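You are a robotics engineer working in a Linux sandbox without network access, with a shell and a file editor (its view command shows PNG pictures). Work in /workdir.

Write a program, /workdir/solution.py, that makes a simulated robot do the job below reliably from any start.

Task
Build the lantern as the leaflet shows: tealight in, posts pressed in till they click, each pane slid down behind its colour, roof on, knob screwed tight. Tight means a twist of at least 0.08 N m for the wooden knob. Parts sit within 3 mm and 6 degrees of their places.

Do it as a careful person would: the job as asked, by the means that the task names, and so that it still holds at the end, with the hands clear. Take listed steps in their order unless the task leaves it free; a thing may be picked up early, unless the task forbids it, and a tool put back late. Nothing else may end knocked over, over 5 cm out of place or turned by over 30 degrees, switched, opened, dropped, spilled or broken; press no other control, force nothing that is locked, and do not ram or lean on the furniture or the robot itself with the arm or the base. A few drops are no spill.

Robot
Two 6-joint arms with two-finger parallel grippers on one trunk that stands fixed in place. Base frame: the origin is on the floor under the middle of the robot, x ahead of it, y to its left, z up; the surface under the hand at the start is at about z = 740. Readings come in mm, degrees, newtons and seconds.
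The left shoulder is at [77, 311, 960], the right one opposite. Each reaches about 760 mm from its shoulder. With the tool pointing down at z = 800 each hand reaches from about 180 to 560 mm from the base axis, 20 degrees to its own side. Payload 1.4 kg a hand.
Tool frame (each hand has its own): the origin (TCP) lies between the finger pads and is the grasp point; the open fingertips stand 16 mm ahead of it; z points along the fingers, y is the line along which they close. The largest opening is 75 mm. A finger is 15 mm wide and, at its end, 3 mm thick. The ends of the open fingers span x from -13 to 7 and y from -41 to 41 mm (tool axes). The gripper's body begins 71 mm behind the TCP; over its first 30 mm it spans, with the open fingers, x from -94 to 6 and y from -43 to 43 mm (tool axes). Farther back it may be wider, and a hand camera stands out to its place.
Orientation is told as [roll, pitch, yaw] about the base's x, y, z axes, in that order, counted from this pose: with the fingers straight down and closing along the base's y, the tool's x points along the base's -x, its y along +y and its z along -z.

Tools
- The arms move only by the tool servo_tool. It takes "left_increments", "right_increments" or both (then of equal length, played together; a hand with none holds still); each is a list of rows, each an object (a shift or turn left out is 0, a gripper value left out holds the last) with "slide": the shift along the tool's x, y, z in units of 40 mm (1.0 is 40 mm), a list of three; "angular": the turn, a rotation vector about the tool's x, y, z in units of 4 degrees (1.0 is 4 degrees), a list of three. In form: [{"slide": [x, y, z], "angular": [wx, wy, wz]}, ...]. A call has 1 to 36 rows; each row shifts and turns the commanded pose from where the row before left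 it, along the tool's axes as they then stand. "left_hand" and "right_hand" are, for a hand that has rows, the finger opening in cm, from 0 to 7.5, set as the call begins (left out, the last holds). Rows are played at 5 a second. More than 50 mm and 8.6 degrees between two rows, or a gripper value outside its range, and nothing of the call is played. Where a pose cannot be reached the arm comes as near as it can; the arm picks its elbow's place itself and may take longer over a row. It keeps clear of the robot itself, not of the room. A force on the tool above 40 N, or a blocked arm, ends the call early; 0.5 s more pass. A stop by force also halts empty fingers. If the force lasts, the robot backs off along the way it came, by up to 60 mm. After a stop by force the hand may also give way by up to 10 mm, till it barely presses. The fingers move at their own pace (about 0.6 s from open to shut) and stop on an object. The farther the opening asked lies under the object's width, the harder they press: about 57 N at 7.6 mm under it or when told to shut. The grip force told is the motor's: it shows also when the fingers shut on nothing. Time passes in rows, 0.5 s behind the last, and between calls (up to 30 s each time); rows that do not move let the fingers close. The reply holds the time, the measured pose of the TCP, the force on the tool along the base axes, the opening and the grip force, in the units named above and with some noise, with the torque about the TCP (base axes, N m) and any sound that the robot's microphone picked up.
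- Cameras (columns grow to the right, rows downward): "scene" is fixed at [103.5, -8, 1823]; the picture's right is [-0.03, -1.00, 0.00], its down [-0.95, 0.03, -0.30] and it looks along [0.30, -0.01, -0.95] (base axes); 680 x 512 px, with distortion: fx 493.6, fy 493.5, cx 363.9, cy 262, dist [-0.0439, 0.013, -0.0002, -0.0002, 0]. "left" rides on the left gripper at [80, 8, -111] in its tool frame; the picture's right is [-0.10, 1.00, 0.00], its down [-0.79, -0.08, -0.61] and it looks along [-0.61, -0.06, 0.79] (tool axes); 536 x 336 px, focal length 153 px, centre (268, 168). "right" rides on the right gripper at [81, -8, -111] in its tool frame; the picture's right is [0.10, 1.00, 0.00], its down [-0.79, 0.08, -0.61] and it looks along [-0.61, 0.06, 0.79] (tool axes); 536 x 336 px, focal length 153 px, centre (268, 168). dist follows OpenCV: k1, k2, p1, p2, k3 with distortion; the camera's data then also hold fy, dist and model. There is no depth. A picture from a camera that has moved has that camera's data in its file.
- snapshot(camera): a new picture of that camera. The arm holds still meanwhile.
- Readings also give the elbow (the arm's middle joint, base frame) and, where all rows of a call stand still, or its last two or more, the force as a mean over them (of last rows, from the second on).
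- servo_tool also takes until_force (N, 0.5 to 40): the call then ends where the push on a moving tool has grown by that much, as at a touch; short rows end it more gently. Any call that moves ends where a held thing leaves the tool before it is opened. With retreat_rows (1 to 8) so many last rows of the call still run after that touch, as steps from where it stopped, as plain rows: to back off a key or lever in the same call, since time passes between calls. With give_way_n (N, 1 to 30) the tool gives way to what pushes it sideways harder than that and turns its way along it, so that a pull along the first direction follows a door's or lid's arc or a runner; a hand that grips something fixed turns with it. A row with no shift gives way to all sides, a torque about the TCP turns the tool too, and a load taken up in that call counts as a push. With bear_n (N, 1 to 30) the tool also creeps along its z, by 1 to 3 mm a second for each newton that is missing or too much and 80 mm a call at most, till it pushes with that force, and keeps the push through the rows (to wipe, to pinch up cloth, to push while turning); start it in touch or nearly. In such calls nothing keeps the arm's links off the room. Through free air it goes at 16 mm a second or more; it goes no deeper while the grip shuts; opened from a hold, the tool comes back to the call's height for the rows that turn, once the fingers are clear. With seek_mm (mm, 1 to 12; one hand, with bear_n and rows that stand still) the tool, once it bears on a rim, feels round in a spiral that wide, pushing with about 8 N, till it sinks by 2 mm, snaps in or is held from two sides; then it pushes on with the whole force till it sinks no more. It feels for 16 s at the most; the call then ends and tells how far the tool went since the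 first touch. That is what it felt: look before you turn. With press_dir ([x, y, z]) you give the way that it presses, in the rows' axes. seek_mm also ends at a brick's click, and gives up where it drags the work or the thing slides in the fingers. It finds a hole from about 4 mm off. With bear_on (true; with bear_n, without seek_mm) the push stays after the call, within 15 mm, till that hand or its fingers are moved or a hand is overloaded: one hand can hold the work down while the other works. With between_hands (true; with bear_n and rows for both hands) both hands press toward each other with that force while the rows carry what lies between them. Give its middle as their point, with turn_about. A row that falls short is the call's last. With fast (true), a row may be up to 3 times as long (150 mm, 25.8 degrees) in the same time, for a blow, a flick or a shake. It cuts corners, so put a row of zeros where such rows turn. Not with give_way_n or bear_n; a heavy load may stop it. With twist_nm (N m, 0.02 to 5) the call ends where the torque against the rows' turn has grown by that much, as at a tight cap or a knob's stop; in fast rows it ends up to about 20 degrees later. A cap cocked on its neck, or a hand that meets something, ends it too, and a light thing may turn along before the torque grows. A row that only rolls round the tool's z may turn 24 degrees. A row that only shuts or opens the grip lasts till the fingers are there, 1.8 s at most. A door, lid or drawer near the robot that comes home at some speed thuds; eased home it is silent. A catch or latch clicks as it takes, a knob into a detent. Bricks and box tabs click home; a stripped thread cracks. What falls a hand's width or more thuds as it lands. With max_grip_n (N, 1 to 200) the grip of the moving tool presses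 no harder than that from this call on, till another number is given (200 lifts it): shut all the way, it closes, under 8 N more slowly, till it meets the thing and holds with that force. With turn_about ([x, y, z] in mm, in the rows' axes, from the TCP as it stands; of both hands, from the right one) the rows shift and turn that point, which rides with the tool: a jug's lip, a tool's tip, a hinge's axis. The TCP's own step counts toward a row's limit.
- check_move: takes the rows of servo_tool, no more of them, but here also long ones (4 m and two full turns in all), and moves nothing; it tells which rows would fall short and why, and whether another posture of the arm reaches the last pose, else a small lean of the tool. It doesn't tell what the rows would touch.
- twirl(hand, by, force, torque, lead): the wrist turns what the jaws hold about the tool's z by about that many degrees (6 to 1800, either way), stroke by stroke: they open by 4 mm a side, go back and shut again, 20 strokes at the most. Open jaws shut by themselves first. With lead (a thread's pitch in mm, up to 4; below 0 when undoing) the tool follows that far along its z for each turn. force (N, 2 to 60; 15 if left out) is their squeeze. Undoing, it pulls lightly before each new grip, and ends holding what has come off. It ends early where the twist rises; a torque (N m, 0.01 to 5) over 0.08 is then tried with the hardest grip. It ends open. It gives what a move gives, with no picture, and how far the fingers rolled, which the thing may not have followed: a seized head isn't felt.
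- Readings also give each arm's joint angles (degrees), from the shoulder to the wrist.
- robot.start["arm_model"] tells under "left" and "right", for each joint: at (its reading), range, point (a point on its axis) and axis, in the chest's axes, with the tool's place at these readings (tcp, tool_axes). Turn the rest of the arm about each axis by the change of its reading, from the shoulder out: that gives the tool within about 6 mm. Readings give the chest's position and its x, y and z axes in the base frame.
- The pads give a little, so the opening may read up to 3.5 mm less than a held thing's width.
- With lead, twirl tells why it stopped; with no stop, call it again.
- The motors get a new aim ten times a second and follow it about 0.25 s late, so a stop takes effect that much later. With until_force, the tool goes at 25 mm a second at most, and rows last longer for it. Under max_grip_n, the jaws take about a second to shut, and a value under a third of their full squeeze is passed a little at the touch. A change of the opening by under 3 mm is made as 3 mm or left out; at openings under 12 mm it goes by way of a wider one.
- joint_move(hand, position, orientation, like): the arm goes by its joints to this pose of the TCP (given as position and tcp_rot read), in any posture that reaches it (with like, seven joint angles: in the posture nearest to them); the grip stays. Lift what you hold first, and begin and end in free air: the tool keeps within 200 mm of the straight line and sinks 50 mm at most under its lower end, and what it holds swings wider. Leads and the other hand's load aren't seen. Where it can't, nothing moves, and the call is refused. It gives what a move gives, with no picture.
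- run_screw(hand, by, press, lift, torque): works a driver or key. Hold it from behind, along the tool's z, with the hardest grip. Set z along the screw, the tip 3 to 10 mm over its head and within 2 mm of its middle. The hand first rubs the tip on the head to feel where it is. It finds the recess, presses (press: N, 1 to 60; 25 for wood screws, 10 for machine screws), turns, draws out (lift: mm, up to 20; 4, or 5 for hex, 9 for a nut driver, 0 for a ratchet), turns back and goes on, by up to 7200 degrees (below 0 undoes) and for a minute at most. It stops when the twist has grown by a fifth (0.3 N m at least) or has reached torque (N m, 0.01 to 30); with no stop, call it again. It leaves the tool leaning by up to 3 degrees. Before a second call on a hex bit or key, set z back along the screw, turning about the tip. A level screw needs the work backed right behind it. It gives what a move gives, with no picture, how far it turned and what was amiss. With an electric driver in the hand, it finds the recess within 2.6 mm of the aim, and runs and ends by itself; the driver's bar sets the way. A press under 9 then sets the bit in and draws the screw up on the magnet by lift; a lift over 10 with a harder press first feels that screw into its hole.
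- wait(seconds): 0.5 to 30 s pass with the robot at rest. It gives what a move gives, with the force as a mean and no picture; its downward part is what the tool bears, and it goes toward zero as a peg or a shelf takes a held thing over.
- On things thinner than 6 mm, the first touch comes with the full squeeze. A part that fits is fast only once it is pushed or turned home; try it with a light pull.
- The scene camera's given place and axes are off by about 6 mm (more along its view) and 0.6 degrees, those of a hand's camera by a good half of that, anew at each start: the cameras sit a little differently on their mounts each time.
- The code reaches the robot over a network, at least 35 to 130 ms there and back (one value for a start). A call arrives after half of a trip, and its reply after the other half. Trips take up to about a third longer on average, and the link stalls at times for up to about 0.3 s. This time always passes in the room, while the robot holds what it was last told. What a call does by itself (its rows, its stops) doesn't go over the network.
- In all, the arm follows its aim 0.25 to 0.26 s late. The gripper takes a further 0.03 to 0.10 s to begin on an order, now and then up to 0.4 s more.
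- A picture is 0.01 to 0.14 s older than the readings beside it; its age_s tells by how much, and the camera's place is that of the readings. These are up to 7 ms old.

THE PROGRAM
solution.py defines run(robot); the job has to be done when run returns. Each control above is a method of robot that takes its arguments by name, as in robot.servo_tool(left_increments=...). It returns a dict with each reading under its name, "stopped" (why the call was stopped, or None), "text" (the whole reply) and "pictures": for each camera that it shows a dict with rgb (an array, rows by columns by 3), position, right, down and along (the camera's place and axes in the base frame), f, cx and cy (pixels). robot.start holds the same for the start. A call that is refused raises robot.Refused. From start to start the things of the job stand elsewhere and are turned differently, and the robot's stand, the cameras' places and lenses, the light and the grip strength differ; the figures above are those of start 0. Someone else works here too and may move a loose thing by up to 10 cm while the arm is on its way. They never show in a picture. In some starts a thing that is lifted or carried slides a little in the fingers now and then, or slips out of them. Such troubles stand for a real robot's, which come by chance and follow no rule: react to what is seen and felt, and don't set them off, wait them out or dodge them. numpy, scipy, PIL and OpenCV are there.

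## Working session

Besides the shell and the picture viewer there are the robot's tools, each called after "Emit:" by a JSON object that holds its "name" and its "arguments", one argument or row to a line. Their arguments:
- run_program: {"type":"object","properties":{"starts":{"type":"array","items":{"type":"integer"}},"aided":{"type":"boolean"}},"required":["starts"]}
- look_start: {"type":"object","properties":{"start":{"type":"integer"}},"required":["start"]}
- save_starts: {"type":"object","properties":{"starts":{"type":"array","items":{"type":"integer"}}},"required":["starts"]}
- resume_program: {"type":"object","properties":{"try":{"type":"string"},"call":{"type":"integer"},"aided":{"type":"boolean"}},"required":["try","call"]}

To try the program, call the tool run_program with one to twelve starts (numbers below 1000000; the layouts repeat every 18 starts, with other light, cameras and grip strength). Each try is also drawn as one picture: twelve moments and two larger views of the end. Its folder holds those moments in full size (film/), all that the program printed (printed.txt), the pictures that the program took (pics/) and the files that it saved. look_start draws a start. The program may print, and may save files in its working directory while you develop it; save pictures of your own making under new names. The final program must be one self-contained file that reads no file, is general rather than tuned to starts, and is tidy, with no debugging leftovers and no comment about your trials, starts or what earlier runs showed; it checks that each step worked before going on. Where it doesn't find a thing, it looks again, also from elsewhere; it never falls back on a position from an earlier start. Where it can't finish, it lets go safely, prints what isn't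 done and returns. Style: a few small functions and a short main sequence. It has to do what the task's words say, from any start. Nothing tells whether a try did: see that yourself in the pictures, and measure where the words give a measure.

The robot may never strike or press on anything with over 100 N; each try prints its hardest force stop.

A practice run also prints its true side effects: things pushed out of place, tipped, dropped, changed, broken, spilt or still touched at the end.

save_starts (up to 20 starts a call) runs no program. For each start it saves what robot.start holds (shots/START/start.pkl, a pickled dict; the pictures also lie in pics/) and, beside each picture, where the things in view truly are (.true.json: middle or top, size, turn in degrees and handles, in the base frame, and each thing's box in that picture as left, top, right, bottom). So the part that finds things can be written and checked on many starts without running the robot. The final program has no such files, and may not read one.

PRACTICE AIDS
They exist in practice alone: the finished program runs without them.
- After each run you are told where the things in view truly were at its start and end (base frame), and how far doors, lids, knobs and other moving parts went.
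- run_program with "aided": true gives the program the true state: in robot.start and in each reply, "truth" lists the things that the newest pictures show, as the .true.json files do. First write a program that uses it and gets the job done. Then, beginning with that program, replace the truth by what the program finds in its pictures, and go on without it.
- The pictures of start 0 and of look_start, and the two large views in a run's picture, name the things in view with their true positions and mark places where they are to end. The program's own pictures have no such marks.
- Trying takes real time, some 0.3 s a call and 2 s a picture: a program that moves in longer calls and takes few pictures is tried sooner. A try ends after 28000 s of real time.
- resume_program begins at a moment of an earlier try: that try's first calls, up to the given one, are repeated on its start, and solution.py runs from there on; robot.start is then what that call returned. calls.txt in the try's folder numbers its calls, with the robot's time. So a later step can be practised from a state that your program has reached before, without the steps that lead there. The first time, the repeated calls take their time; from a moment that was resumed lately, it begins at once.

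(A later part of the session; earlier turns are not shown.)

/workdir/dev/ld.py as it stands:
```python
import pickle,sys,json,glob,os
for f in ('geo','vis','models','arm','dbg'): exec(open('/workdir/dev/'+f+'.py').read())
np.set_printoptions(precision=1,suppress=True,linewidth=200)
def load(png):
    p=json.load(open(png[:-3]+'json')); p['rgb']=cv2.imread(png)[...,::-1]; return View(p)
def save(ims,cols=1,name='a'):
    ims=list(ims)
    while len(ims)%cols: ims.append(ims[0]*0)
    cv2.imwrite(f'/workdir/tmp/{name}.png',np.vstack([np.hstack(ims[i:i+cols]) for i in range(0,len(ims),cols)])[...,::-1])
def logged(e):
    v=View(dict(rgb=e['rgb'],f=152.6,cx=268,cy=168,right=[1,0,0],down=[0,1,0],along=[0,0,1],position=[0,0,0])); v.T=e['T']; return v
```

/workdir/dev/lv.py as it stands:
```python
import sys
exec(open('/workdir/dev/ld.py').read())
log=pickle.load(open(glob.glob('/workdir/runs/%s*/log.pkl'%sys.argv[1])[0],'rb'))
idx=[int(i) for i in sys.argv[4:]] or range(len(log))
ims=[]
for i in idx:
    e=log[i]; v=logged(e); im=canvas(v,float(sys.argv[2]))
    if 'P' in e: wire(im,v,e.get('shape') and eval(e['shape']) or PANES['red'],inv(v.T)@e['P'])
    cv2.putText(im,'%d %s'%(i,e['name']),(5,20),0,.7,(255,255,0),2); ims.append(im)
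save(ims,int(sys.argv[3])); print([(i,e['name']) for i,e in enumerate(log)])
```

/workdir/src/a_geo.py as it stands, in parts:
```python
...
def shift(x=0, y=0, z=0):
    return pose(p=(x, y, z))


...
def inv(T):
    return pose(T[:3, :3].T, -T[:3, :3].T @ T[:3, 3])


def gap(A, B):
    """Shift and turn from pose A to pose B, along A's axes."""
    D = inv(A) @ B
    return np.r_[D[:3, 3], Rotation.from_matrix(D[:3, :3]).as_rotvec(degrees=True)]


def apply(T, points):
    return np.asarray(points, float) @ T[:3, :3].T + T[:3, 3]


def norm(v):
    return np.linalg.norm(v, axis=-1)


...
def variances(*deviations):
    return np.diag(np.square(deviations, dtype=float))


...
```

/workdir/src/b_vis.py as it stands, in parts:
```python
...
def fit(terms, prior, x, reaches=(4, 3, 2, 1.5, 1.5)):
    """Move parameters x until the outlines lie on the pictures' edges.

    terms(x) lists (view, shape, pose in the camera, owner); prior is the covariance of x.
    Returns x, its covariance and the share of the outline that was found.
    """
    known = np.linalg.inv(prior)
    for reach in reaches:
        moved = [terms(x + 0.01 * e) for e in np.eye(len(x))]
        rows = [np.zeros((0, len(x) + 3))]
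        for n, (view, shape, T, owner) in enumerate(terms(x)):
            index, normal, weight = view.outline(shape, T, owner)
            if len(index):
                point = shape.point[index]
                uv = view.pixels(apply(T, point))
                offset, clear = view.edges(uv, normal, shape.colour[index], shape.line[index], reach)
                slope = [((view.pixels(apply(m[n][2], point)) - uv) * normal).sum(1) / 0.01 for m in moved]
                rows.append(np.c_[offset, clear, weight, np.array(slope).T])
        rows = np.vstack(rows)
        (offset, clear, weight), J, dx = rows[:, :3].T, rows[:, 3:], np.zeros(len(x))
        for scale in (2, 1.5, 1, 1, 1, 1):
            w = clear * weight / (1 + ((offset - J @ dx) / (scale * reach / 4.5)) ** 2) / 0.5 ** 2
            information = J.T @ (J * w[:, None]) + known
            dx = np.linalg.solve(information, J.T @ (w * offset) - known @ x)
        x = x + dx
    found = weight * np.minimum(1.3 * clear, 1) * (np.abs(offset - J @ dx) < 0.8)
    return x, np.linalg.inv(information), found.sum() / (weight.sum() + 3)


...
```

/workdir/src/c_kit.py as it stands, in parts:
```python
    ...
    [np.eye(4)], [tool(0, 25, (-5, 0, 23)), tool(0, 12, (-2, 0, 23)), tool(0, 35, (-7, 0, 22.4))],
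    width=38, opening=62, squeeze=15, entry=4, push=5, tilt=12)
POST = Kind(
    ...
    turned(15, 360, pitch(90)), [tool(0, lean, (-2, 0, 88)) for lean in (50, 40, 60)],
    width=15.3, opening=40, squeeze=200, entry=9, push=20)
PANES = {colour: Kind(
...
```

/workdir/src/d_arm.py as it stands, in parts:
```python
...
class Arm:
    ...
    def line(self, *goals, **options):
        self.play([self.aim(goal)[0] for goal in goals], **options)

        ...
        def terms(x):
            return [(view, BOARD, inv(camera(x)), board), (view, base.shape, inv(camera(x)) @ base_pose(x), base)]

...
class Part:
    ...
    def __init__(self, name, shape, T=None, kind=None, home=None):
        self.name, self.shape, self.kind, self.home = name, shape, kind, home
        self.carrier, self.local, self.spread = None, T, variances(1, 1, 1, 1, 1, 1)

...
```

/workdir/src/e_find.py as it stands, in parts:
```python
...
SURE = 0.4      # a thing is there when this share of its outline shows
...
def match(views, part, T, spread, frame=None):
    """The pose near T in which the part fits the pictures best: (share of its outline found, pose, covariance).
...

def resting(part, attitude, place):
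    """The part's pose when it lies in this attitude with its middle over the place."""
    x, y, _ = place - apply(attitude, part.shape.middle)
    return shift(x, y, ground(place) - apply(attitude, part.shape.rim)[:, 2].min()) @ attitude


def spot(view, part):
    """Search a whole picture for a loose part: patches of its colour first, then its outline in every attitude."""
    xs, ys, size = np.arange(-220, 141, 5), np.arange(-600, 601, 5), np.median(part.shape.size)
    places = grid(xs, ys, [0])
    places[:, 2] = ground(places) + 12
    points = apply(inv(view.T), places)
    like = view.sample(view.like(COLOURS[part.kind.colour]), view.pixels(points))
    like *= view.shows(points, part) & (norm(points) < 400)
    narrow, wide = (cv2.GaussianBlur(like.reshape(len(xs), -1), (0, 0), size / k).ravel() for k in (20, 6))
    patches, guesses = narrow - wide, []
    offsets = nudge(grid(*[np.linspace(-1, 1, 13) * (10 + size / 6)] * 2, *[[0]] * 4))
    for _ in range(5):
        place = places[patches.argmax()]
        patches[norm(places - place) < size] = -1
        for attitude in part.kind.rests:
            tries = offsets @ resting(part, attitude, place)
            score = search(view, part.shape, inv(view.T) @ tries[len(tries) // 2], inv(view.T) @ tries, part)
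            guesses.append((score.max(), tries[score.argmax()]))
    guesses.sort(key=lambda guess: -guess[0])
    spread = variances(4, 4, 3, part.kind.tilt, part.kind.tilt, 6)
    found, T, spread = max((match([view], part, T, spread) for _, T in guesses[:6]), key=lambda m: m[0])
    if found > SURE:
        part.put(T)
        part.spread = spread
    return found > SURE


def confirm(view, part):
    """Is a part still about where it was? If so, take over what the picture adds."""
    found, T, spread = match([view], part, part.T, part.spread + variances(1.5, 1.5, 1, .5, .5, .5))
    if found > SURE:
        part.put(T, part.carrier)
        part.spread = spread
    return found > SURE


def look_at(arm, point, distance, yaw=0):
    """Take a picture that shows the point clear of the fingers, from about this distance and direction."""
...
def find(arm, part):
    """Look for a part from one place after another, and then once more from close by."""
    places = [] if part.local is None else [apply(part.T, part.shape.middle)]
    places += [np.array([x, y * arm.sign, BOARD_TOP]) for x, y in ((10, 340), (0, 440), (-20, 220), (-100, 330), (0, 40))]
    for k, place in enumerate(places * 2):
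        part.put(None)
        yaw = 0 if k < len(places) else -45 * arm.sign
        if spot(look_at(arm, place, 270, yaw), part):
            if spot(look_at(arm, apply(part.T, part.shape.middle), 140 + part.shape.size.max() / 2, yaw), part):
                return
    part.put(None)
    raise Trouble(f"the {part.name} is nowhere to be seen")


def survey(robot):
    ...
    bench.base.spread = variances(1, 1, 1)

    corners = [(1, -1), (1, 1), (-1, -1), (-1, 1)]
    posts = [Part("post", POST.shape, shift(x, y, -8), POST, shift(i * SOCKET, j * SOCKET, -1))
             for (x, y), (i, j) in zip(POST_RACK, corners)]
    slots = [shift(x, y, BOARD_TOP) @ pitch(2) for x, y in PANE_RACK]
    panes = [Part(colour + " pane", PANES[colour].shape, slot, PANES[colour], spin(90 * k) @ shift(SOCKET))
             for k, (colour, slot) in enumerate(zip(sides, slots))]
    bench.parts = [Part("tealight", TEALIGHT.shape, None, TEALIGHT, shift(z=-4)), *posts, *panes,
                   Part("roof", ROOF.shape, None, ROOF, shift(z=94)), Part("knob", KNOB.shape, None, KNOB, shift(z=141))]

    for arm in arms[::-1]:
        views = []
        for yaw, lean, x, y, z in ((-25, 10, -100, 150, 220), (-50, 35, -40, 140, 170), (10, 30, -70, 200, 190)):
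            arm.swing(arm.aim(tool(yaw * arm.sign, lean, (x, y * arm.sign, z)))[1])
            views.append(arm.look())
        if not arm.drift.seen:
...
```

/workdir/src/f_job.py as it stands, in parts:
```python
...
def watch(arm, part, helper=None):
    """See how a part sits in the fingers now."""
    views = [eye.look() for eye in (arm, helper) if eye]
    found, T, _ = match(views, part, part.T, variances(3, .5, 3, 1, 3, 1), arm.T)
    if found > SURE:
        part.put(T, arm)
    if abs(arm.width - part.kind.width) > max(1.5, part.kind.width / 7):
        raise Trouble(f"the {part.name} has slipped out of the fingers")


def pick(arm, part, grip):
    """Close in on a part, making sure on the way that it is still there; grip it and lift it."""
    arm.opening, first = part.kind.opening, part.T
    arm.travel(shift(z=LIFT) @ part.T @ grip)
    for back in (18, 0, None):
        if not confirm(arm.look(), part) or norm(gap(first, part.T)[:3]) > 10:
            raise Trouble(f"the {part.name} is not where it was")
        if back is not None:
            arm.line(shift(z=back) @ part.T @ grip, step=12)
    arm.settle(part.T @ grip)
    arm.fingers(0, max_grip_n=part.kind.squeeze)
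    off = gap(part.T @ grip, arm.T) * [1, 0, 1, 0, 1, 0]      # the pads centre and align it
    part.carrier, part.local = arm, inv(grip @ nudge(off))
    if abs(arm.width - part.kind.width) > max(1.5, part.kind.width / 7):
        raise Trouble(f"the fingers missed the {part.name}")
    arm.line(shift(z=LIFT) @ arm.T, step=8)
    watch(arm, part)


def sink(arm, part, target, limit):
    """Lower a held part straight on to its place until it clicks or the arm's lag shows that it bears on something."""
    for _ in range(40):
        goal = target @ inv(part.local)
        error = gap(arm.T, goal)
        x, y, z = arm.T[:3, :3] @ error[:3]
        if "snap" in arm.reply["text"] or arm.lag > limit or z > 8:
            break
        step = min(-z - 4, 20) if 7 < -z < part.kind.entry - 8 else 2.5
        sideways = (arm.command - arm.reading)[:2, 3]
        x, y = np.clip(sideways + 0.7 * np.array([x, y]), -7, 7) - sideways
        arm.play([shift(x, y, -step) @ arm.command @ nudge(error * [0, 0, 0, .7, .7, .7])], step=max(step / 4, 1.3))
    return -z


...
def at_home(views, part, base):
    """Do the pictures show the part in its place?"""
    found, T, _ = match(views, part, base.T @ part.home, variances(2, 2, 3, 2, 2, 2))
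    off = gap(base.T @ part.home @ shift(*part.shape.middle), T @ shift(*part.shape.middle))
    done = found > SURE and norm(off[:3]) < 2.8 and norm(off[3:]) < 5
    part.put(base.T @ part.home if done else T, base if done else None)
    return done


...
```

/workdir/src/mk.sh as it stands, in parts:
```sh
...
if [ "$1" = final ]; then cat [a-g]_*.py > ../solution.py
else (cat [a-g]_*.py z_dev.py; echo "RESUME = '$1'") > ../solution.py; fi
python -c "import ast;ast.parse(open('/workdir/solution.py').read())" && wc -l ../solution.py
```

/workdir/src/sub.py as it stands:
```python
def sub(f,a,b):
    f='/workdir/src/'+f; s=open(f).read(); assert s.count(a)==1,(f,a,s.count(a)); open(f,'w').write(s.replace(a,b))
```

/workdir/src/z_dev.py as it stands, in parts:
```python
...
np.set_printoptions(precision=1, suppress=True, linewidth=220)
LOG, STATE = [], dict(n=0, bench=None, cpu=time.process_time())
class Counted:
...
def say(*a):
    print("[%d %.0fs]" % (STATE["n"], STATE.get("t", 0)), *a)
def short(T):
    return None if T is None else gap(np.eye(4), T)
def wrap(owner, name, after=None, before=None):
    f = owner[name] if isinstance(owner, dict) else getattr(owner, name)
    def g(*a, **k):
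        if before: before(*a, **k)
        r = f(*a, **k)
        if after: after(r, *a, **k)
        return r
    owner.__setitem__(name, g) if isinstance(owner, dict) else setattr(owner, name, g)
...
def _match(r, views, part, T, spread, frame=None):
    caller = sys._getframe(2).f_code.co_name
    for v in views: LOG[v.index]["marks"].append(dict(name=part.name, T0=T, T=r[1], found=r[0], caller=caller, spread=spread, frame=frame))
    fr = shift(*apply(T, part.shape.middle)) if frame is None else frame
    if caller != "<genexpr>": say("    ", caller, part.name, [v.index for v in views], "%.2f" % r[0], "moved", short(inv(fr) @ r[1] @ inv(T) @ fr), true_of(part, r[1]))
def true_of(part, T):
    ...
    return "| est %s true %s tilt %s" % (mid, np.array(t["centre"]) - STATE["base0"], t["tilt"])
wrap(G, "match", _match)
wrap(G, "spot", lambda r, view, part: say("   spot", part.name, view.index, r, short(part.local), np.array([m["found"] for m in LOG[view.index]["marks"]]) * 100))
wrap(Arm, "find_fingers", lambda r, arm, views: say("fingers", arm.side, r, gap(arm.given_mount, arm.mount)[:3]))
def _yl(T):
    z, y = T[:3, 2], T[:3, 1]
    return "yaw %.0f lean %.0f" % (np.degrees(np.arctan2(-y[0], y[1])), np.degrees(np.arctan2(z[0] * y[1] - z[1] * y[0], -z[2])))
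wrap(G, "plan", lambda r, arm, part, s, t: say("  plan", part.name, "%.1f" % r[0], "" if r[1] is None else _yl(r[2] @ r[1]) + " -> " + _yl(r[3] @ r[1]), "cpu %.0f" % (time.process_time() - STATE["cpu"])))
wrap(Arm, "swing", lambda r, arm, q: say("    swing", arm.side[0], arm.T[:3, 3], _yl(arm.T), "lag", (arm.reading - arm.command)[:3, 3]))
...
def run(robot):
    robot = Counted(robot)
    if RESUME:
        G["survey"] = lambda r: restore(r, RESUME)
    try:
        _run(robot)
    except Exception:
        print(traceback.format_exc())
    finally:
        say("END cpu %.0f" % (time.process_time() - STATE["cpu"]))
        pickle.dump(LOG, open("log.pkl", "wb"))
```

```bash
cd /workdir; grep -v -E "swing|look |plan post inf" runs/019_start2/printed.txt | cut -c1-190 | sed -n 3,120p
```

```text
[21 24s] ===== tealight 0
[23 26s]    spot tealight 10 True [  24.7 -390.2  -19.5   -0.4    0.1   -0.1] [88.2 51.2 38.6  0.6  0.4]
[26 30s]    spot tealight 11 True [  26.1 -390.1  -21.4   -0.7   -0.8    0.4] [92.9  2.9  1.2  0.   0. ]
[26 30s]   plan tealight 3.7 yaw -40 lean 26 -> yaw 20 lean 25 cpu 4
[29 34s]      confirm tealight [12] 0.92 moved [ 0.  -0.7  0.8  0.5  0.7  0. ] | est [  26.  -390.8  -13.1] true [  25. -390.  -13.] tilt 0
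[31 35s]      confirm tealight [13] 0.81 moved [-0.5  0.1  0.5 -0.1  0.5 -0. ] | est [  25.4 -390.7  -12.6] true [  25. -390.  -13.] tilt 0
[33 36s]      confirm tealight [14] 0.65 moved [-0.8  0.5  0.7  0.3  0.   0.1] | est [  24.6 -390.2  -12. ] true [  25. -390.  -13.] tilt 0
[33 36s]     settled [ 0.3 -0.   0.1] [ 0.1 -0.4  0.1] lag [-0.7 -0.5  0.7]
[34 40s]     fingers r 0 -> 37.2 12.2
[36 41s]      watch tealight [15] 0.79 moved [-0.4  0.3  0.9 -0.1  0.3 -0.1] | est [  24.3 -390.4   20.8] true [  24. -390.   21.] tilt 0
[40 49s]      watch tealight [16] 0.79 moved [-2.2 -0.   1.8 -0.1 -0.4  0. ] | est [-0.4  2.9 28.6] true [-3.  1. 29.] tilt 1
[42 50s]      watch tealight [17] 0.79 moved [-0.  -0.2 -0.1  0.7 -2.8 -0.2] | est [ 0.5  1.9 17.1] true [-3.  0. 18.] tilt 1
[45 52s]     settled [-0.1 -0.1 -0.5] [ 0.  -0.1 -0.2] lag [0.4 0.3 1.2]
[46 54s]       sink [-0.8 -0.9  7.9] [-0.2  0.   0.1] lag [-0.4 -0.5  2.1] limit 6.8 F [-0.1 -0.7  2.4]
[47 55s]       sink [-1.2 -1.   4.5] [-0.2  0.2  0.1] lag [-1.3 -1.1  1.2] limit 6.8 F [-4.6 -3.7  1. ]
[48 56s]       sink [-0.8 -0.   2.6] [-0.3  0.2  0.1] lag [-1.7 -0.7  1.8] limit 6.8 F [-5.3 -3.3  1.6]
[49 57s]       sink [1.6 0.8 0.7] [ 0.  -0.2  0. ] lag [0.  0.1 2.4] limit 6.8 F [0.6 0.8 2.5]
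[50 58s]       sink [ 2.8  1.1 -0.6] [ 0.3 -0.5  0. ] lag [2.2 0.8 3.6] limit 6.8 F [ 0.1 -0.3  5.6]
[51 59s]       sink [ 3.   0.8 -1.1] [ 0.6 -0.4 -0.1] lag [4.2 1.  5.6] limit 6.8 F [2.7 3.1 8.1]
[52 60s]       sink [ 1.3  1.7 -3. ] [ 0.7 -0.4  0.1] lag [4.4 2.3 6.3] limit 6.8 F [1.3 0.1 7.4]
[53 62s]       sink [ 1.3  1.6 -3.7] [ 0.1  0.  -0.1] lag [5.4 3.5 8. ] limit 6.8 F [-5.4 -4.4  8.2]
[55 64s]     fingers r 62 -> 62.1 0.1
[57 66s]      at_home tealight [18] 0.88 moved [-1.6 -0.3 -0.1 -0.3 -0.1 -0. ] | est [-1.3  0.   3.3] true [-1.  0.  2.] tilt 0
[58 69s] ===== post 1
[58 69s]   plan post 1.0 yaw -0 lean 50 -> yaw 0 lean 50 cpu 7
[60 71s]      confirm post [19] 0.81 moved [ 1.5  0.1 -0.8 -0.2 -0.7 -0.7] | est [ 69.5 135.1  37.2] true [ 68. 135.  38.] tilt 0
[62 72s]      confirm post [20] 0.79 moved [ 0.4  0.1 -0.3  0.  -0.2  0.2] | est [ 69.9 135.2  36.9] true [ 68. 135.  38.] tilt 0
[64 73s]      confirm post [21] 0.87 moved [-0.7  0.   1.1 -0.  -0.3  0. ] | est [ 69.2 135.2  38. ] true [ 68. 135.  38.] tilt 0
[67 76s]     settled [-0.9 -0.4 -2.2] [0.1 0.3 0. ] lag [-0.8  0.2 -2.8]
[68 78s]     fingers l 0 -> 15.4 57.0
[70 79s]      watch post [22] 0.84 moved [-0.1 -0.4  0.2  0.3 -0.3 -1. ] | est [ 68.9 135.2  69.1] true [ 67. 136.  70.] tilt 1
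[73 82s]      watch post [23] 0.79 moved [-0.9  0.  -2.4  0.1  1.1  0.5] | est [ 39.9 -45.6  75.2] true [ 40. -46.  74.] tilt 2
[75 84s]      watch post [24] 0.74 moved [ 0.3  0.1 -0.   0.1 -0.1 -0. ] | est [ 40.7 -43.9  60.5] true [ 41. -44.  60.] tilt 1
[77 85s]     settled [-0.   0.2 -0.6] [-0.1  0.1  0.1] lag [-1.8 -0.7 -0.9]
[78 86s]       sink [-1.1  1.7 10.2] [0.1 0.  0.1] lag [-2.9  0.9 -2.6] limit 19.7 F [ 2.4 -3.   0.5]
[79 87s]       sink [ 0.2  0.1 10.4] [ 0.  -0.1  0.1] lag [-2.5  0.5  0.1] limit 19.7 F [0.  0.7 0.3]
[80 88s]       sink [ 0.7 -0.1  7.8] [ 0.  -0.1  0.1] lag [-1.9  0.4 -0. ] limit 19.7 F [-2.7  2.8  0.6]
[81 89s]       sink [ 0.6 -0.   4.3] [-0.  -0.1  0.1] lag [-1.6  0.3 -1. ] limit 19.7 F [-4.4  3.9  0.3]
[82 90s]       sink [-0.  -0.5  2.4] [-0.1 -0.1  0. ] lag [-1.9 -0.1 -0.4] limit 19.7 F [-0.2 -1.   1.5]
[83 91s]       sink [ 0.8 -0.3  1.6] [-0.1 -0.3  0. ] lag [-1.4 -0.2  1.3] limit 19.7 F [-4.9  3.   2.7]
[84 92s]       sink [ 1.2 -0.1  0.8] [-0.  -0.5 -0.1] lag [-1.  -0.2  3. ] limit 19.7 F [ 0.7 -2.4  7.5]
[85 93s]       sink [ 1.4 -0.1  0.5] [ 0.1 -0.6 -0. ] lag [-0.6 -0.4  5.2] limit 19.7 F [ 0.2 -3.4  9.2]
[86 94s]       sink [ 1.4 -0.  -0.1] [-0.  -0.4 -0.2] lag [ 0.2 -0.3  7.1] limit 19.7 F [-6.3  2.2  8.9]
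[87 95s]       sink [ 2.6 -0.8 -0.6] [-0.3 -0.8 -0. ] lag [ 1.4 -0.8  9.1] limit 19.7 F [-7.6  4.3  7.8]
[88 96s]       sink [ 3.3 -1.  -1.3] [-0.1 -0.6  0. ] lag [ 3.5 -1.5 10.9] limit 19.7 F [-8.3  4.   9.9]
[89 98s]       sink [ 4.1 -1.2 -1.4] [-0.  -0.9  0.1] lag [ 5.5 -2.5 13.3] limit 19.7 F [-1.5 -1.8 11.3]
[90 99s]       sink [ 3.9 -1.4 -1.8] [-0.3 -1.   0.3] lag [ 6.7 -3.1 15.4] limit 19.7 F [-1.8 -1.8 12.5]
[91 100s]    !!  ['heard: snap']
[91 100s]       sink [ 4.  -1.2 -2.9] [-0.3 -0.6  0.3] lag [ 7.6 -3.6 16.8] limit 19.7 F [-9.4  4.5 13.4]
[93 104s]     fingers l 40 -> 40.4 0.1
[95 105s]      at_home post [25] 0.72 moved [ 2.  -0.5 -0.6  0.2 -1.4  0.6] | est [ 45.9 -44.7  44.4] true [ 44. -44.  45.] tilt 0
[95 105s] ===== post 2
[95 105s]   plan post 1.0 yaw -0 lean 50 -> yaw 0 lean 50 cpu 8
[99 109s]      confirm post [26] 0.77 moved [ 0.5  0.8  0.1 -0.  -0.2 -0.1] | est [ 68.5 195.8  38.1] true [ 68. 195.  38.] tilt 0
[101 110s]      confirm post [27] 0.79 moved [ 0.2  0.1  0.1 -0.   0.1  0.1] | est [ 68.7 195.9  38.2] true [ 68. 195.  38.] tilt 0
[103 112s]      confirm post [28] 0.89 moved [-0.3  0.1  0.4 -0.1 -0.1 -0. ] | est [ 68.4 196.   38.6] true [ 68. 195.  38.] tilt 0
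[106 114s]     settled [ 0.8 -0.9 -0.1] [ 0.2 -0.3  0.1] lag [-0.9  0.6 -0.5]
[107 116s]     fingers l 0 -> 15.3 57.1
[109 118s]      watch post [29] 0.84 moved [-0.  -0.1 -0.7  0.1  0.2  0.4] | est [ 65.5 195.6  71.4] true [ 66. 195.  70.] tilt 1
[112 120s]      watch post [30] 0.83 moved [ 0.4 -0.1 -0.4 -0.1 -0.9 -0.1] | est [37.1 45.8 74.4] true [38. 45. 74.] tilt 1
[114 122s]      watch post [31] 0.83 moved [ 0.5  0.2 -0.8 -0.3 -0.4 -0.3] | est [40.6 44.1 60.7] true [41. 43. 60.] tilt 1
[116 123s]     settled [ 0.5  0.3 -0.2] [-0.1 -0.1 -0.1] lag [-1.1  0.9 -1.4]
[117 124s]       sink [-0.3  0.3 12.8] [0.2 0.1 0.2] lag [-1.3  0.8 -0.9] limit 19.5 F [-1.9  1.3  0.2]
[118 125s]       sink [-0.5 -0.2  9.5] [-0.4  0.2 -0.1] lag [-1.5  1.3 -1.8] limit 19.5 F [ 1.7 -1.3  0. ]
[119 126s]       sink [-0.3 -1.3  7.6] [-0.3  0.2 -0.2] lag [-1.4  0.3 -1.2] limit 19.5 F [-3.   2.3 -0.1]
[120 127s]       sink [ 0.1 -0.9  6. ] [-0.3  0.1 -0.2] lag [-1.2  0.1 -0.3] limit 19.5 F [ 0.3 -0.8  1.2]
[121 128s]       sink [-0.  -1.   3.1] [-0.2  0.2 -0.1] lag [-1.1 -0.4 -0.7] limit 19.5 F [0.1 0.6 2.2]
[122 129s]       sink [0.7 0.4 1.8] [ 0.2 -0.4 -0. ] lag [-1.1 -0.1  0.5] limit 19.5 F [ 0.9 -1.6  5.3]
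[123 130s]       sink [0.9 0.7 1.3] [ 0.4 -0.5  0. ] lag [-1.  -0.   2.5] limit 19.5 F [-0.6 -1.4  7.9]
[124 131s]       sink [1.3 0.7 0.8] [ 0.2 -0.5  0.2] lag [-0.6  0.4  4.5] limit 19.5 F [-7.6  2.7  8.4]
[125 132s]       sink [1.6 0.3 0.2] [-0.  -0.4  0.1] lag [0.3 0.6 6.4] limit 19.5 F [-4.5 -0.4 11.2]
[126 133s]       sink [ 3.9 -0.3 -0.3] [-0.  -1.   0.2] lag [2.2 0.2 8.4] limit 19.5 F [-5.1  2.9 11.9]
[127 134s]       sink [ 5.  -0.6 -0.7] [ 0.1 -1.   0.2] lag [ 5.  -0.5 10.5] limit 19.5 F [-1.8  0.8 13.2]
[128 135s]    !!  ['heard: snap']
[128 135s]       sink [ 5.1 -0.4 -1.4] [-0.1 -0.9  0.3] lag [ 7.3 -0.5 12.3] limit 19.5 F [-7.8  2.1 10. ]
[130 139s]     fingers l 40 -> 40.4 0.1
[132 140s]      at_home post [32] 0.77 moved [-0.1 -0.2 -1.3 -0.1 -0.4 -0. ] | est [43.5 43.7 43.7] true [44. 44. 45.] tilt 0
[132 140s] ===== post 3
[132 140s]   plan post 1.0 yaw -0 lean 50 -> yaw 0 lean 50 cpu 9
[136 145s]      confirm post [33] 0.80 moved [-0.8  1.1 -1.6  0.   0.3  0.1] | est [ 67.2 256.1  36.4] true [ 68. 255.  38.] tilt 0
[138 146s]      confirm post [34] 0.85 moved [ 0.7  0.5  0.1 -0.1 -0.   0.1] | est [ 67.9 256.6  36.4] true [ 68. 255.  38.] tilt 0
[140 147s]      confirm post [35] 0.89 moved [ 1.7 -0.2  1.4 -0.  -0.1  0.2] | est [ 69.6 256.3  37.8] true [ 68. 255.  38.] tilt 0
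[143 149s]     settled [ 0.2  0.6 -0.1] [ 0.2 -0.2  0.1] lag [-1.3  0.3 -0.4]
[144 151s]     fingers l 0 -> 15.0 56.8
[146 153s]      watch post [36] 0.88 moved [-0.6 -0.2 -0.9  0.5  0.9 -0.5] | est [ 66.1 256.7  69.8] true [ 66. 256.  68.] tilt 1
[150 158s]      watch post [37] 0.69 moved [ 0.3 -0.  -0.2 -0.2 -0.3 -0. ] | est [-44.3 -39.1  71.2] true [-44. -40.  71.] tilt 1
[152 159s]      watch post [38] 0.79 moved [-0.1 -0.2  0.1  0.  -0.1  0.2] | est [-44.2 -42.2  60.3] true [-45. -42.  60.] tilt 1
[155 162s]     settled [-0.6  0.3 -1.8] [0.1 0.  0.1] lag [-1.9  1.3 -3.4]
[156 163s]       sink [-0.5  0.4 12.2] [ 0.1  0.  -0.2] lag [-2.3  1.4 -1.9] limit 19.3 F [-1.9  2.6  0. ]
[157 164s]       sink [-0.1 -0.4 10.1] [ 0.  -0.1 -0.1] lag [-2.3  0.9 -1.5] limit 19.3 F [0.3 0.1 1.5]
[158 165s]       sink [1.1 0.5 7.7] [0.  0.  0.2] lag [-1.1  1.5 -1.4] limit 19.3 F [-2.6  4.   1.2]
[159 166s]       sink [0.8 0.7 4.7] [0.  0.  0.2] lag [-0.6  2.  -1.9] limit 19.3 F [-0.3  1.   1.2]
[160 167s]       sink [ 0.3 -0.1  3.1] [-0.1 -0.1  0.1] lag [-0.7  1.9 -1. ] limit 19.3 F [ 1.3 -0.4  1.1]
[161 168s]       sink [ 0.4 -0.5  2.1] [-0.2 -0.2  0.2] lag [-0.6  1.7  0.5] limit 19.3 F [-0.1 -0.4  2.2]
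[162 169s]       sink [ 0.5 -0.5  1.6] [-0.1 -0.2  0. ] lag [-0.4  1.4  2.5] limit 19.3 F [ 0.1 -0.7  5. ]
[163 170s]       sink [1.1 0.2 1.1] [ 0.2 -0.5  0.2] lag [-0.1  1.4  4.5] limit 19.3 F [-2.7  1.6  8.3]
[164 171s]       sink [3.1 0.  0.2] [ 0.2 -1.1 -0.1] lag [1.2 1.2 6.1] limit 19.3 F [-3.6  0.2 11.6]
[165 172s]       sink [ 3.1 -0.   0.1] [ 0.3 -0.9 -0. ] lag [2.5 0.9 8.5] limit 19.3 F [-4.6  2.9 11.8]
[166 173s]       sink [ 2.7 -0.5 -0.2] [ 0.1 -0.8  0. ] lag [ 3.5  0.3 10.7] limit 19.3 F [-6.3  5.2 11.1]
[167 174s]       sink [ 3.8 -0.6 -1.2] [ 0.3 -0.7  0.2] lag [ 5.8 -0.5 12.2] limit 19.3 F [-6.7  4.4 14.1]
[168 176s]       sink [ 5.7 -0.6 -1.2] [-0.3 -1.   0.3] lag [ 8.5 -0.4 14.6] limit 19.3 F [-6.4  3.8 14. ]
[169 177s]    !!  ['heard: snap']
[169 177s]       sink [ 6.2  0.1 -3. ] [-0.3 -0.6  0.3] lag [ 8.1  0.2 15.4] limit 19.3 F [-12.2   7.   15.5]
[171 181s]     fingers l 40 -> 40.0 0.1
[173 182s]      at_home post [39] 0.72 moved [-0.6  0.3 -4.8 -0.4 -1.9  0.2] | est [-44.5 -44.1  40.2] true [-43. -45.  45.] tilt 0
the post does not sit in its place; trying again
[177 186s]    spot post 40 True [  61.4  -43.6    7.3  126.9    1.3 -126.8] [60.6 61.5 54.2 56.6 39.7 28.1]
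[179 188s]    spot post 41 True [-52.5 -44.4  10.6   0.4  90.4   1.7] [65.8 36.  65.  41.5 40.5 49.3]
no grip takes the post to its place; trying again
[183 193s]    spot post 42 True [-28.7 -47.2   7.1   5.6  89.8  -5.1] [52.9 56.1 46.8 36.4 34.7 32.4]
[185 196s]    spot post 43 True [-51.8 -43.9  10.5   4.9  90.4  -3.3] [53.8 53.8 60.8 58.  61.7 36.1]
no grip takes the post to its place; trying again
[189 201s]    spot post 44 True [  48.6  -41.1    6.9  126.4    1.9 -126.6] [54.1 58.6 51.8 52.7 37.3 30.5]
[191 203s]    spot post 45 True [ 11.2 187.  -13.1 -88.7  56.5  86.6] [60.7 45.7 46.8 61.7 35.6 62.2]
no grip takes the post to its place; trying again
[195 208s]    spot post 46 True [ 38.2  48.    7.7  37.7  84.1 -37.9] [40.5 60.5 57.5 36.  56.7 43.8]
[198 214s]    spot post 47 True [ -72.2 -176.8  -12.1   81.1   61.7  -80.3] [37.9 62.2 56.8 38.  58.9 54.2]
Traceback (most recent call last):
```

```bash
cd /workdir; CROP=80 python src/lv.py 019 2.4 4 39 32 40 41 44 45 46 47 && echo ok
```

```text
ok
```

View /workdir/tmp/a.png

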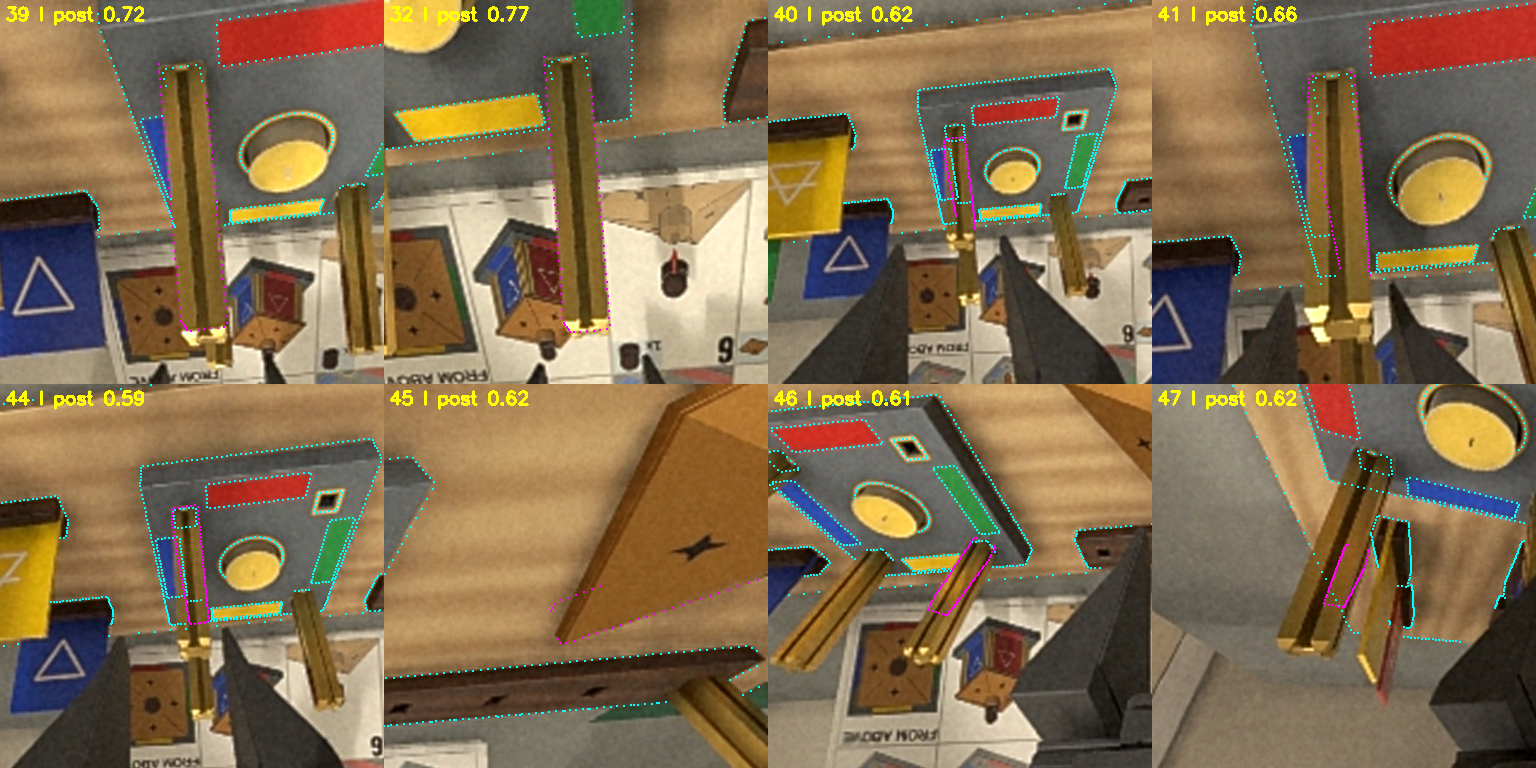

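```bash
cd /workdir/src && python - <<'E'
exec(open('/workdir/src/sub.py').read())
sub('b_vis.py','''    Returns x, its covariance and the share of the outline that was found.
    """
    known = np.linalg.inv(prior)
    for reach in reaches:
        moved = [terms(x + 0.01 * e) for e in np.eye(len(x))]
        rows = [np.zeros((0, len(x) + 3))]
        for n, (view, shape, T, owner) in enumerate(terms(x)):''','''    One more parameter lets all outlines swell or shrink a little, as blur and shine make them do.
    Returns x, its covariance and the share of the outline that was found.
    """
    known, x = np.linalg.inv(block_diag(prior, 0.3 ** 2)), np.r_[x, 0]
    for reach in reaches:
        moved = [terms(x[:-1] + 0.01 * e) for e in np.eye(len(prior))]
        rows = [np.zeros((0, len(x) + 3))]
        for n, (view, shape, T, owner) in enumerate(terms(x[:-1])):''')
sub('b_vis.py','''                rows.append(np.c_[offset, clear, weight, np.array(slope).T])''','''                filled = ~shape.line[index]
                rows.append(np.c_[offset - x[-1] * filled, clear, weight, np.array(slope).T, filled])''')
sub('b_vis.py','return x, np.linalg.inv(information), found','return x[:-1], np.linalg.inv(information)[:-1, :-1], found')
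sub('e_find.py','''def resting(part, attitude, place):''','''def recheck(views, part, T, spread, frame=None):
    """Like match, but stay close to T unless the pictures clearly show the part elsewhere."""
    kept, moved = (match(views, part, T, spread * k, frame) for k in (1, 16))
    return moved if moved[0] > kept[0] + 0.1 else kept


def resting(part, attitude, place):''')
sub('e_find.py','found, T, spread = match([view], part, part.T, part.spread + variances(1.5, 1.5, 1, .5, .5, .5))','found, T, spread = recheck([view], part, part.T, part.spread + variances(1, 1, .7, .5, .5, .5))')
sub('f_job.py','found, T, _ = match(views, part, part.T, variances(3, .5, 3, 1, 3, 1), arm.T)','found, T, _ = recheck(views, part, part.T, variances(1, .3, 1, .5, 1, .5), arm.T)')
sub('f_job.py','found, T, _ = match(views, part, base.T @ part.home, variances(2, 2, 3, 2, 2, 2))','found, T, _ = recheck(views, part, base.T @ part.home, variances(.8, .8, .8, 1, 1, 1))')
sub('f_job.py','''    done = found > SURE and norm(off[:3]) < 2.8 and norm(off[3:]) < 5''','''    done = found > SURE and norm(off[:3]) < 3 and norm(off[3:]) < 6''')
sub('e_find.py','''    guesses.sort(key=lambda guess: -guess[0])
    spread = variances(4, 4, 3, part.kind.tilt, part.kind.tilt, 6)
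    found, T, spread = max((match([view], part, T, spread) for _, T in guesses[:6]), key=lambda m: m[0])
''','''    guesses.sort(key=lambda guess: -guess[0])
    spread = variances(4, 4, 2, part.kind.tilt, part.kind.tilt, 6)
    found, T, spread = max([match([view], part, T, spread) for T in likely + [T for _, T in guesses[:6]]], key=lambda m: m[0])
''')
sub('e_find.py','def spot(view, part):','def spot(view, part, likely):')
sub('e_find.py','''        if spot(look_at(arm, place, 270, yaw), part):
            if spot(look_at(arm, apply(part.T, part.shape.middle), 140 + part.shape.size.max() / 2, yaw), part):
                return
''','''        if spot(look_at(arm, place, 270, yaw), part, likely):
            if spot(look_at(arm, apply(part.T, part.shape.middle), 140 + part.shape.size.max() / 2, yaw), part, [part.T]):
                return
''')
sub('e_find.py','''    places = [] if part.local is None else [apply(part.T, part.shape.middle)]
''','''    likely = [T for T in (part.T, part.source) if T is not None]
    places = [apply(T, part.shape.middle) for T in likely]
''')
sub('d_arm.py','self.carrier, self.local, self.spread = None, T, variances(1, 1, 1, 1, 1, 1)','self.carrier, self.local, self.spread, self.source = None, T, variances(1, 1, 1, 1, 1, 1), None')
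sub('f_job.py','''    arm.opening, first = part.kind.opening, part.T
''','''    arm.opening, part.source = part.kind.opening, part.T
''')
sub('f_job.py','gap(first, part.T)','gap(part.source, part.T)')
sub('f_job.py','''        step = min(-z - 4, 20) if 7 < -z < part.kind.entry - 8 else 2.5
        sideways = (arm.command - arm.reading)[:2, 3]
        x, y = np.clip(sideways + 0.7 * np.array([x, y]), -7, 7) - sideways
''','''        step = min(-z - 4, 25) if 8 < -z < part.kind.entry - 8 else 3.5
        sideways, most = (arm.command - arm.reading)[:2, 3], 6 + max(arm.lag, 0) / 2
        x, y = np.clip(sideways + 0.7 * np.array([x, y]), -most, most) - sideways
''')
sub('f_job.py','step=max(step / 4, 1.3))','step=max(step / 4, 1.8))')
sub('c_kit.py','entry=9, push=20','entry=9, push=28')
sub('e_find.py','TEALIGHT, shift(z=-4))','TEALIGHT, shift(z=-5))')
sub('c_kit.py','entry=4, push=5, tilt=12','entry=5, push=4, tilt=12')
sub('z_dev.py','''    if caller != "<genexpr>": say(''','''    if caller == "xx": say(''')
sub('z_dev.py','''wrap(G, "match", _match)''','''wrap(G, "match", _match)
def _recheck(r, views, part, T, spread, frame=None):
    fr = shift(*apply(T, part.shape.middle)) if frame is None else frame
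    say("    ", sys._getframe(2).f_code.co_name, part.name, [v.index for v in views], "%.2f" % r[0], "(%.2f %.2f)" % tuple(m["found"] for m in LOG[views[0].index]["marks"][-2:]), "moved", short(inv(fr) @ r[1] @ inv(T) @ fr), true_of(part, r[1]))
wrap(G, "recheck", _recheck)''')
sub('z_dev.py','lambda r, view, part: say("   spot"','lambda r, view, part, likely: say("   spot"')
sub('z_dev.py','''wrap(G, "plan", lambda r, arm, part, s, t: say(''','''wrap(G, "plan", lambda r, arm, part, s, t: sys._getframe(2).f_code.co_name == "shunt" or say(''')
sub('z_dev.py','''        say("END cpu %.0f" % (time.process_time() - STATE["cpu"]))''','''        say("END cpu %.0f wall %.0f" % (time.process_time() - STATE["cpu"], time.time() - STATE["wall"]), "\\n" + " " * 1800)''')
sub('z_dev.py','cpu=time.process_time())','cpu=time.process_time(), wall=time.time())')
E
./mk.sh
```

```text
1188 ../solution.py
```

Emit:
{"name": "run_program", "arguments": {
  "starts": [2,7,9,4],
  "aided": true
}}

```text
start 2: the program ran to its end; ended at 332 s after 324 calls; force stops 0; side effects: none; picture: runs/020_start2/film.png
truly, at the start (base frame, mm): beeswax tealight middle [510.0, -380.0, 756.0], turned -113.0 degrees; red glass pane middle [442.0, -265.0, 798.0], turned -90.0 degrees; blue glass pane middle [542.0, -150.0, 798.0], turned -90.0 degrees; yellow glass pane middle [442.0, -155.0, 798.0], turned -90.0 degrees; green glass pane middle [542.0, -260.0, 798.0], turned -90.0 degrees; lantern roof middle [434.0, 234.0, 777.0], turned -61.0 degrees; grooved lantern post middle [553.0, 325.0, 807.0], turned -90.0 degrees; grooved lantern post middle [553.0, 265.0, 807.0], turned -90.0 degrees; grooved lantern post middle [553.0, 205.0, 807.0], turned -90.0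 degrees; grooved lantern post middle [553.0, 145.0, 807.0], turned -90.0 degrees; wooden knob middle [505.0, 380.0, 766.0], turned -90.0 degrees; purple moon cloth middle [418.0, 605.0, 763.0], its own corners [[350.0, 643.0, 740.0], [337.0, 532.0, 741.0], [557.0, 514.0, 740.0], [476.0, 714.0, 740.0]], 38% lying open; slate lantern base middle [485.0, 10.0, 759.0], turned -90.0 degrees; lantern board middle [485.0, 10.0, 752.0], turned -90.0 degrees
truly, at the end (base frame, mm): beeswax tealight middle [486.0, 10.0, 771.0], turned -74.0 degrees; red glass pane middle [484.0, 90.0, 784.0], turned 174.0 degrees; blue glass pane middle [544.0, -150.0, 798.0], turned -90.0 degrees; yellow glass pane middle [444.0, -155.0, 798.0], turned -90.0 degrees; green glass pane middle [544.0, -260.0, 798.0], turned -90.0 degrees; lantern roof middle [435.0, 234.0, 777.0], turned -61.0 degrees; grooved lantern post middle [442.0, 53.0, 814.0], turned -90.0 degrees; grooved lantern post middle [443.0, -35.0, 814.0], turned -90.0 degrees; grooved lantern post middle [530.0, 54.0, 814.0], turned -90.0 degrees; grooved lantern post middle [531.0, -34.0, 814.0], turned -90.0 degrees; wooden knob middle [506.0, 380.0, 766.0], turned -90.0 degrees; slate lantern base middle [487.0, 9.0, 759.0], turned -90.0 degrees; lantern board middle [486.0, 10.0, 752.0], turned -90.0 degrees; lantern leaflet middle [724.0, 57.0, 873.0], turned -92.0 degrees
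ame} does not go into its place")
<run_path>.Trouble: the red pane does not go into its place

During handling of the above exception, another exception occurred:

Traceback (most recent call last):
  File "solution.py", line 1182, in run
    _run(robot)
    ~~~~^^^^^^^
  File "solution.py", line 1071, in run
    insist(right, pane, left)
    ~~~~~~^^^^^^^^^^^^^^^^^^^
  File "solution.py", line 1106, in g
    r = f(*a, **k)
  File "solution.py", line 1054, in insist
    find(arm, part)
    ~~~~^^^^^^^^^^^
  File "solution.py", line 809, in find
    raise Trouble(f"the {part.name} is nowhere to be seen")
<run_path>.Trouble: the red pane is nowhere to be seen

[324 332s] END cpu 30 wall 799

start 7: the program ran to its end; ended at 291 s after 263 calls; force stops 0; side effects: none; picture: runs/020_start7/film.png
truly, at the start (base frame, mm): beeswax tealight middle [525.0, -405.0, 756.0], turned -90.0 degrees; red glass pane middle [442.0, -315.0, 798.0], turned -90.0 degrees; blue glass pane middle [542.0, -200.0, 798.0], turned -90.0 degrees; yellow glass pane middle [442.0, -205.0, 798.0], turned -90.0 degrees; green glass pane middle [542.0, -310.0, 798.0], turned -90.0 degrees; lantern roof middle [433.0, 194.0, 777.0], turned 4.0 degrees; grooved lantern post middle [553.0, 275.0, 807.0], turned -90.0 degrees; grooved lantern post middle [553.0, 215.0, 807.0], turned -90.0 degrees; grooved lantern post middle [553.0, 155.0, 807.0], turned -90.0 degrees; grooved lantern post middle [553.0, 95.0, 807.0], turned -90.0 degrees; wooden knob middle [495.0, 392.0, 753.0], turned 23.0 degrees; purple moon cloth middle [418.0, 555.0, 763.0], its own corners [[350.0, 593.0, 740.0], [337.0, 482.0, 741.0], [557.0, 464.0, 740.0], [476.0, 664.0, 740.0]], 38%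 lying open
truly, at the end (base frame, mm): beeswax tealight middle [485.0, -41.0, 771.0], turned -71.0 degrees; red glass pane middle [442.0, -315.0, 798.0], turned -90.0 degrees; blue glass pane middle [542.0, -200.0, 798.0], turned -90.0 degrees; yellow glass pane middle [442.0, -205.0, 798.0], turned -90.0 degrees; green glass pane middle [542.0, -310.0, 798.0], turned -90.0 degrees; lantern roof middle [433.0, 194.0, 777.0], turned 4.0 degrees; grooved lantern post middle [553.0, 275.0, 807.0], turned -90.0 degrees; grooved lantern post middle [447.0, -91.0, 777.0], turned -109.0 degrees; grooved lantern post middle [529.0, 4.0, 814.0], turned -89.0 degrees; grooved lantern post middle [529.0, -84.0, 814.0], turned -89.0 degrees; wooden knob middle [495.0, 392.0, 753.0], turned 23.0 degrees; slate lantern base middle [485.0, -40.0, 759.0], turned -90.0 degrees; lantern board middle [485.0, -40.0, 752.0], turned -90.0 degrees; lantern leaflet middle [711.0, -51.0, 873.0], turned -92.0 degrees
290s]     swing l [-68.9 -50.9  81.9] yaw 0 lean 25 lag [0.7 2.5 0.7]
[263 290s]     look l 56 0.74 jump [-0.3  0.2  0.1 -0.  -0.  -0.1] base [-0.1  0.3  0.2]
[263 290s]    spot post 56 True [-80.  -34.    5.9  17.4  87.9 -12.7] [79.9 79.  83.  80.4 65.3 61.9 60.3]
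Traceback (most recent call last):
  File "solution.py", line 1182, in run
    _run(robot)
    ~~~~^^^^^^^
  File "solution.py", line 1067, in run
    insist(left, post)
    ~~~~~~^^^^^^^^^^^^
  File "solution.py", line 1106, in g
    r = f(*a, **k)
  File "solution.py", line 1055, in insist
    raise Trouble(f"the {part.name} could not be fitted")
<run_path>.Trouble: the post could not be fitted

[263 290s] END cpu 23 wall 635

start 9: the program ran to its end; ended at 337 s after 308 calls; force stops 0; side effects: none; picture: runs/020_start9/film.png
truly, at the start (base frame, mm): beeswax tealight middle [490.0, -386.0, 756.0], turned 2.0 degrees; red glass pane middle [392.0, -315.0, 798.0], turned -90.0 degrees; blue glass pane middle [492.0, -200.0, 798.0], turned -90.0 degrees; yellow glass pane middle [392.0, -205.0, 798.0], turned -90.0 degrees; green glass pane middle [492.0, -310.0, 798.0], turned -90.0 degrees; lantern roof middle [395.0, 191.0, 777.0], turned -127.0 degrees; grooved lantern post middle [503.0, 275.0, 807.0], turned -90.0 degrees; grooved lantern post middle [503.0, 215.0, 807.0], turned -90.0 degrees; grooved lantern post middle [503.0, 155.0, 807.0], turned -90.0 degrees; grooved lantern post middle [503.0, 95.0, 807.0], turned -90.0 degrees; wooden knob middle [452.0, 302.0, 762.0], turned -19.0 degrees; purple moon cloth middle [368.0, 555.0, 763.0], its own corners [[300.0, 593.0, 740.0], [287.0, 482.0, 741.0], [507.0, 464.0, 740.0], [426.0, 664.0, 740.0]], 38% lying open
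truly, at the end (base frame, mm): beeswax tealight middle [435.0, -40.0, 771.0], turned -57.0 degrees; red glass pane middle [392.0, -315.0, 798.0], turned -90.0 degrees; blue glass pane middle [492.0, -200.0, 798.0], turned -90.0 degrees; yellow glass pane middle [392.0, -205.0, 798.0], turned -90.0 degrees; green glass pane middle [493.0, -310.0, 798.0], turned -90.0 degrees; lantern roof middle [395.0, 191.0, 777.0], turned -127.0 degrees; grooved lantern post middle [503.0, 275.0, 807.0], turned -90.0 degrees; grooved lantern post middle [403.0, -84.0, 777.0], turned -89.0 degrees; grooved lantern post middle [479.0, 4.0, 814.0], turned -89.0 degrees; grooved lantern post middle [479.0, -84.0, 814.0], turned -90.0 degrees; wooden knob middle [452.0, 302.0, 762.0], turned -19.0 degrees; slate lantern base middle [435.0, -40.0, 759.0], turned -90.0 degrees; lantern board middle [435.0, -40.0, 752.0], turned -90.0 degrees; lantern leaflet middle [670.0, 4.0, 873.0], turned -91.0 degrees
07 337s]     swing l [-45.2 -42.5  81.8] yaw 0 lean 25 lag [0.7 2.  1.4]
[308 337s]     look l 69 0.73 jump [-0.4  0.2  0.2 -0.  -0.  -0.1] base [0.1 0.3 0.1]
[308 337s]    spot post 69 True [-77.9 -44.1   8.1  -0.3  91.1   0.4] [93.3 78.6 93.9 71.5 93.3 60.8 54.6]
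Traceback (most recent call last):
  File "solution.py", line 1182, in run
    _run(robot)
    ~~~~^^^^^^^
  File "solution.py", line 1067, in run
    insist(left, post)
    ~~~~~~^^^^^^^^^^^^
  File "solution.py", line 1106, in g
    r = f(*a, **k)
  File "solution.py", line 1055, in insist
    raise Trouble(f"the {part.name} could not be fitted")
<run_path>.Trouble: the post could not be fitted

[308 337s] END cpu 31 wall 760

start 4: the program ran to its end; ended at 0 s after 1 calls; force stops 0; side effects: none; picture: runs/020_start4/film.png
truly, at the start (base frame, mm): beeswax tealight middle [525.0, -355.0, 756.0], turned -90.0 degrees; red glass pane middle [442.0, -265.0, 798.0], turned -90.0 degrees; blue glass pane middle [542.0, -150.0, 798.0], turned -90.0 degrees; yellow glass pane middle [442.0, -155.0, 798.0], turned -90.0 degrees; green glass pane middle [542.0, -260.0, 798.0], turned -90.0 degrees; lantern roof middle [449.0, 230.0, 777.0], turned -82.0 degrees; grooved lantern post middle [553.0, 325.0, 807.0], turned -90.0 degrees; grooved lantern post middle [553.0, 265.0, 807.0], turned -90.0 degrees; grooved lantern post middle [553.0, 205.0, 807.0], turned -90.0 degrees; grooved lantern post middle [553.0, 145.0, 807.0], turned -90.0 degrees; wooden knob middle [493.0, 441.0, 753.0], turned 166.0 degrees; purple moon cloth middle [418.0, 605.0, 763.0], its own corners [[350.0, 643.0, 740.0], [337.0, 532.0, 741.0], [557.0, 514.0, 740.0], [476.0, 714.0, 740.0]], 38% lying open
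truly, at the end (base frame, mm): beeswax tealight middle [525.0, -355.0, 756.0], turned -90.0 degrees; red glass pane middle [442.0, -265.0, 798.0], turned -90.0 degrees; blue glass pane middle [542.0, -150.0, 798.0], turned -90.0 degrees; yellow glass pane middle [442.0, -155.0, 798.0], turned -90.0 degrees; green glass pane middle [542.0, -260.0, 798.0], turned -90.0 degrees; lantern roof middle [449.0, 230.0, 777.0], turned -82.0 degrees; grooved lantern post middle [553.0, 325.0, 807.0], turned -90.0 degrees; grooved lantern post middle [553.0, 265.0, 807.0], turned -90.0 degrees; grooved lantern post middle [553.0, 205.0, 807.0], turned -90.0 degrees; grooved lantern post middle [553.0, 145.0, 807.0], turned -90.0 degrees; wooden knob middle [493.0, 441.0, 753.0], turned 166.0 degrees; purple moon cloth middle [418.0, 605.0, 763.0], its own corners [[350.0, 643.0, 740.0], [337.0, 532.0, 741.0], [557.0, 514.0, 740.0], [476.0, 714.0, 740.0]], 38% lying open
ile "solution.py", line 559, in swing
    self.play([self.kin.forward(s)[0] for s in steps], step=45, turn=8.4)
    ~~~~~~~~~^^^^^^^^^^^^^^^^^^^^^^^^^^^^^^^^^^^^^^^^^^^^^^^^^^^^^^^^^^^^
  File "solution.py", line 1106, in g
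    r = f(*a, **k)
  File "solution.py", line 546, in play
    reply = self.robot.servo_tool(**{self.side + "_increments": rows}, **options)
  File "solution.py", line 1091, in call
    r = f(**kw)
           ~~~~~~~~~~~~^^
Refused: 7.5200000000000005 is not a number from 0 to 7.5

[1 0s] END cpu 0 wall 0
```

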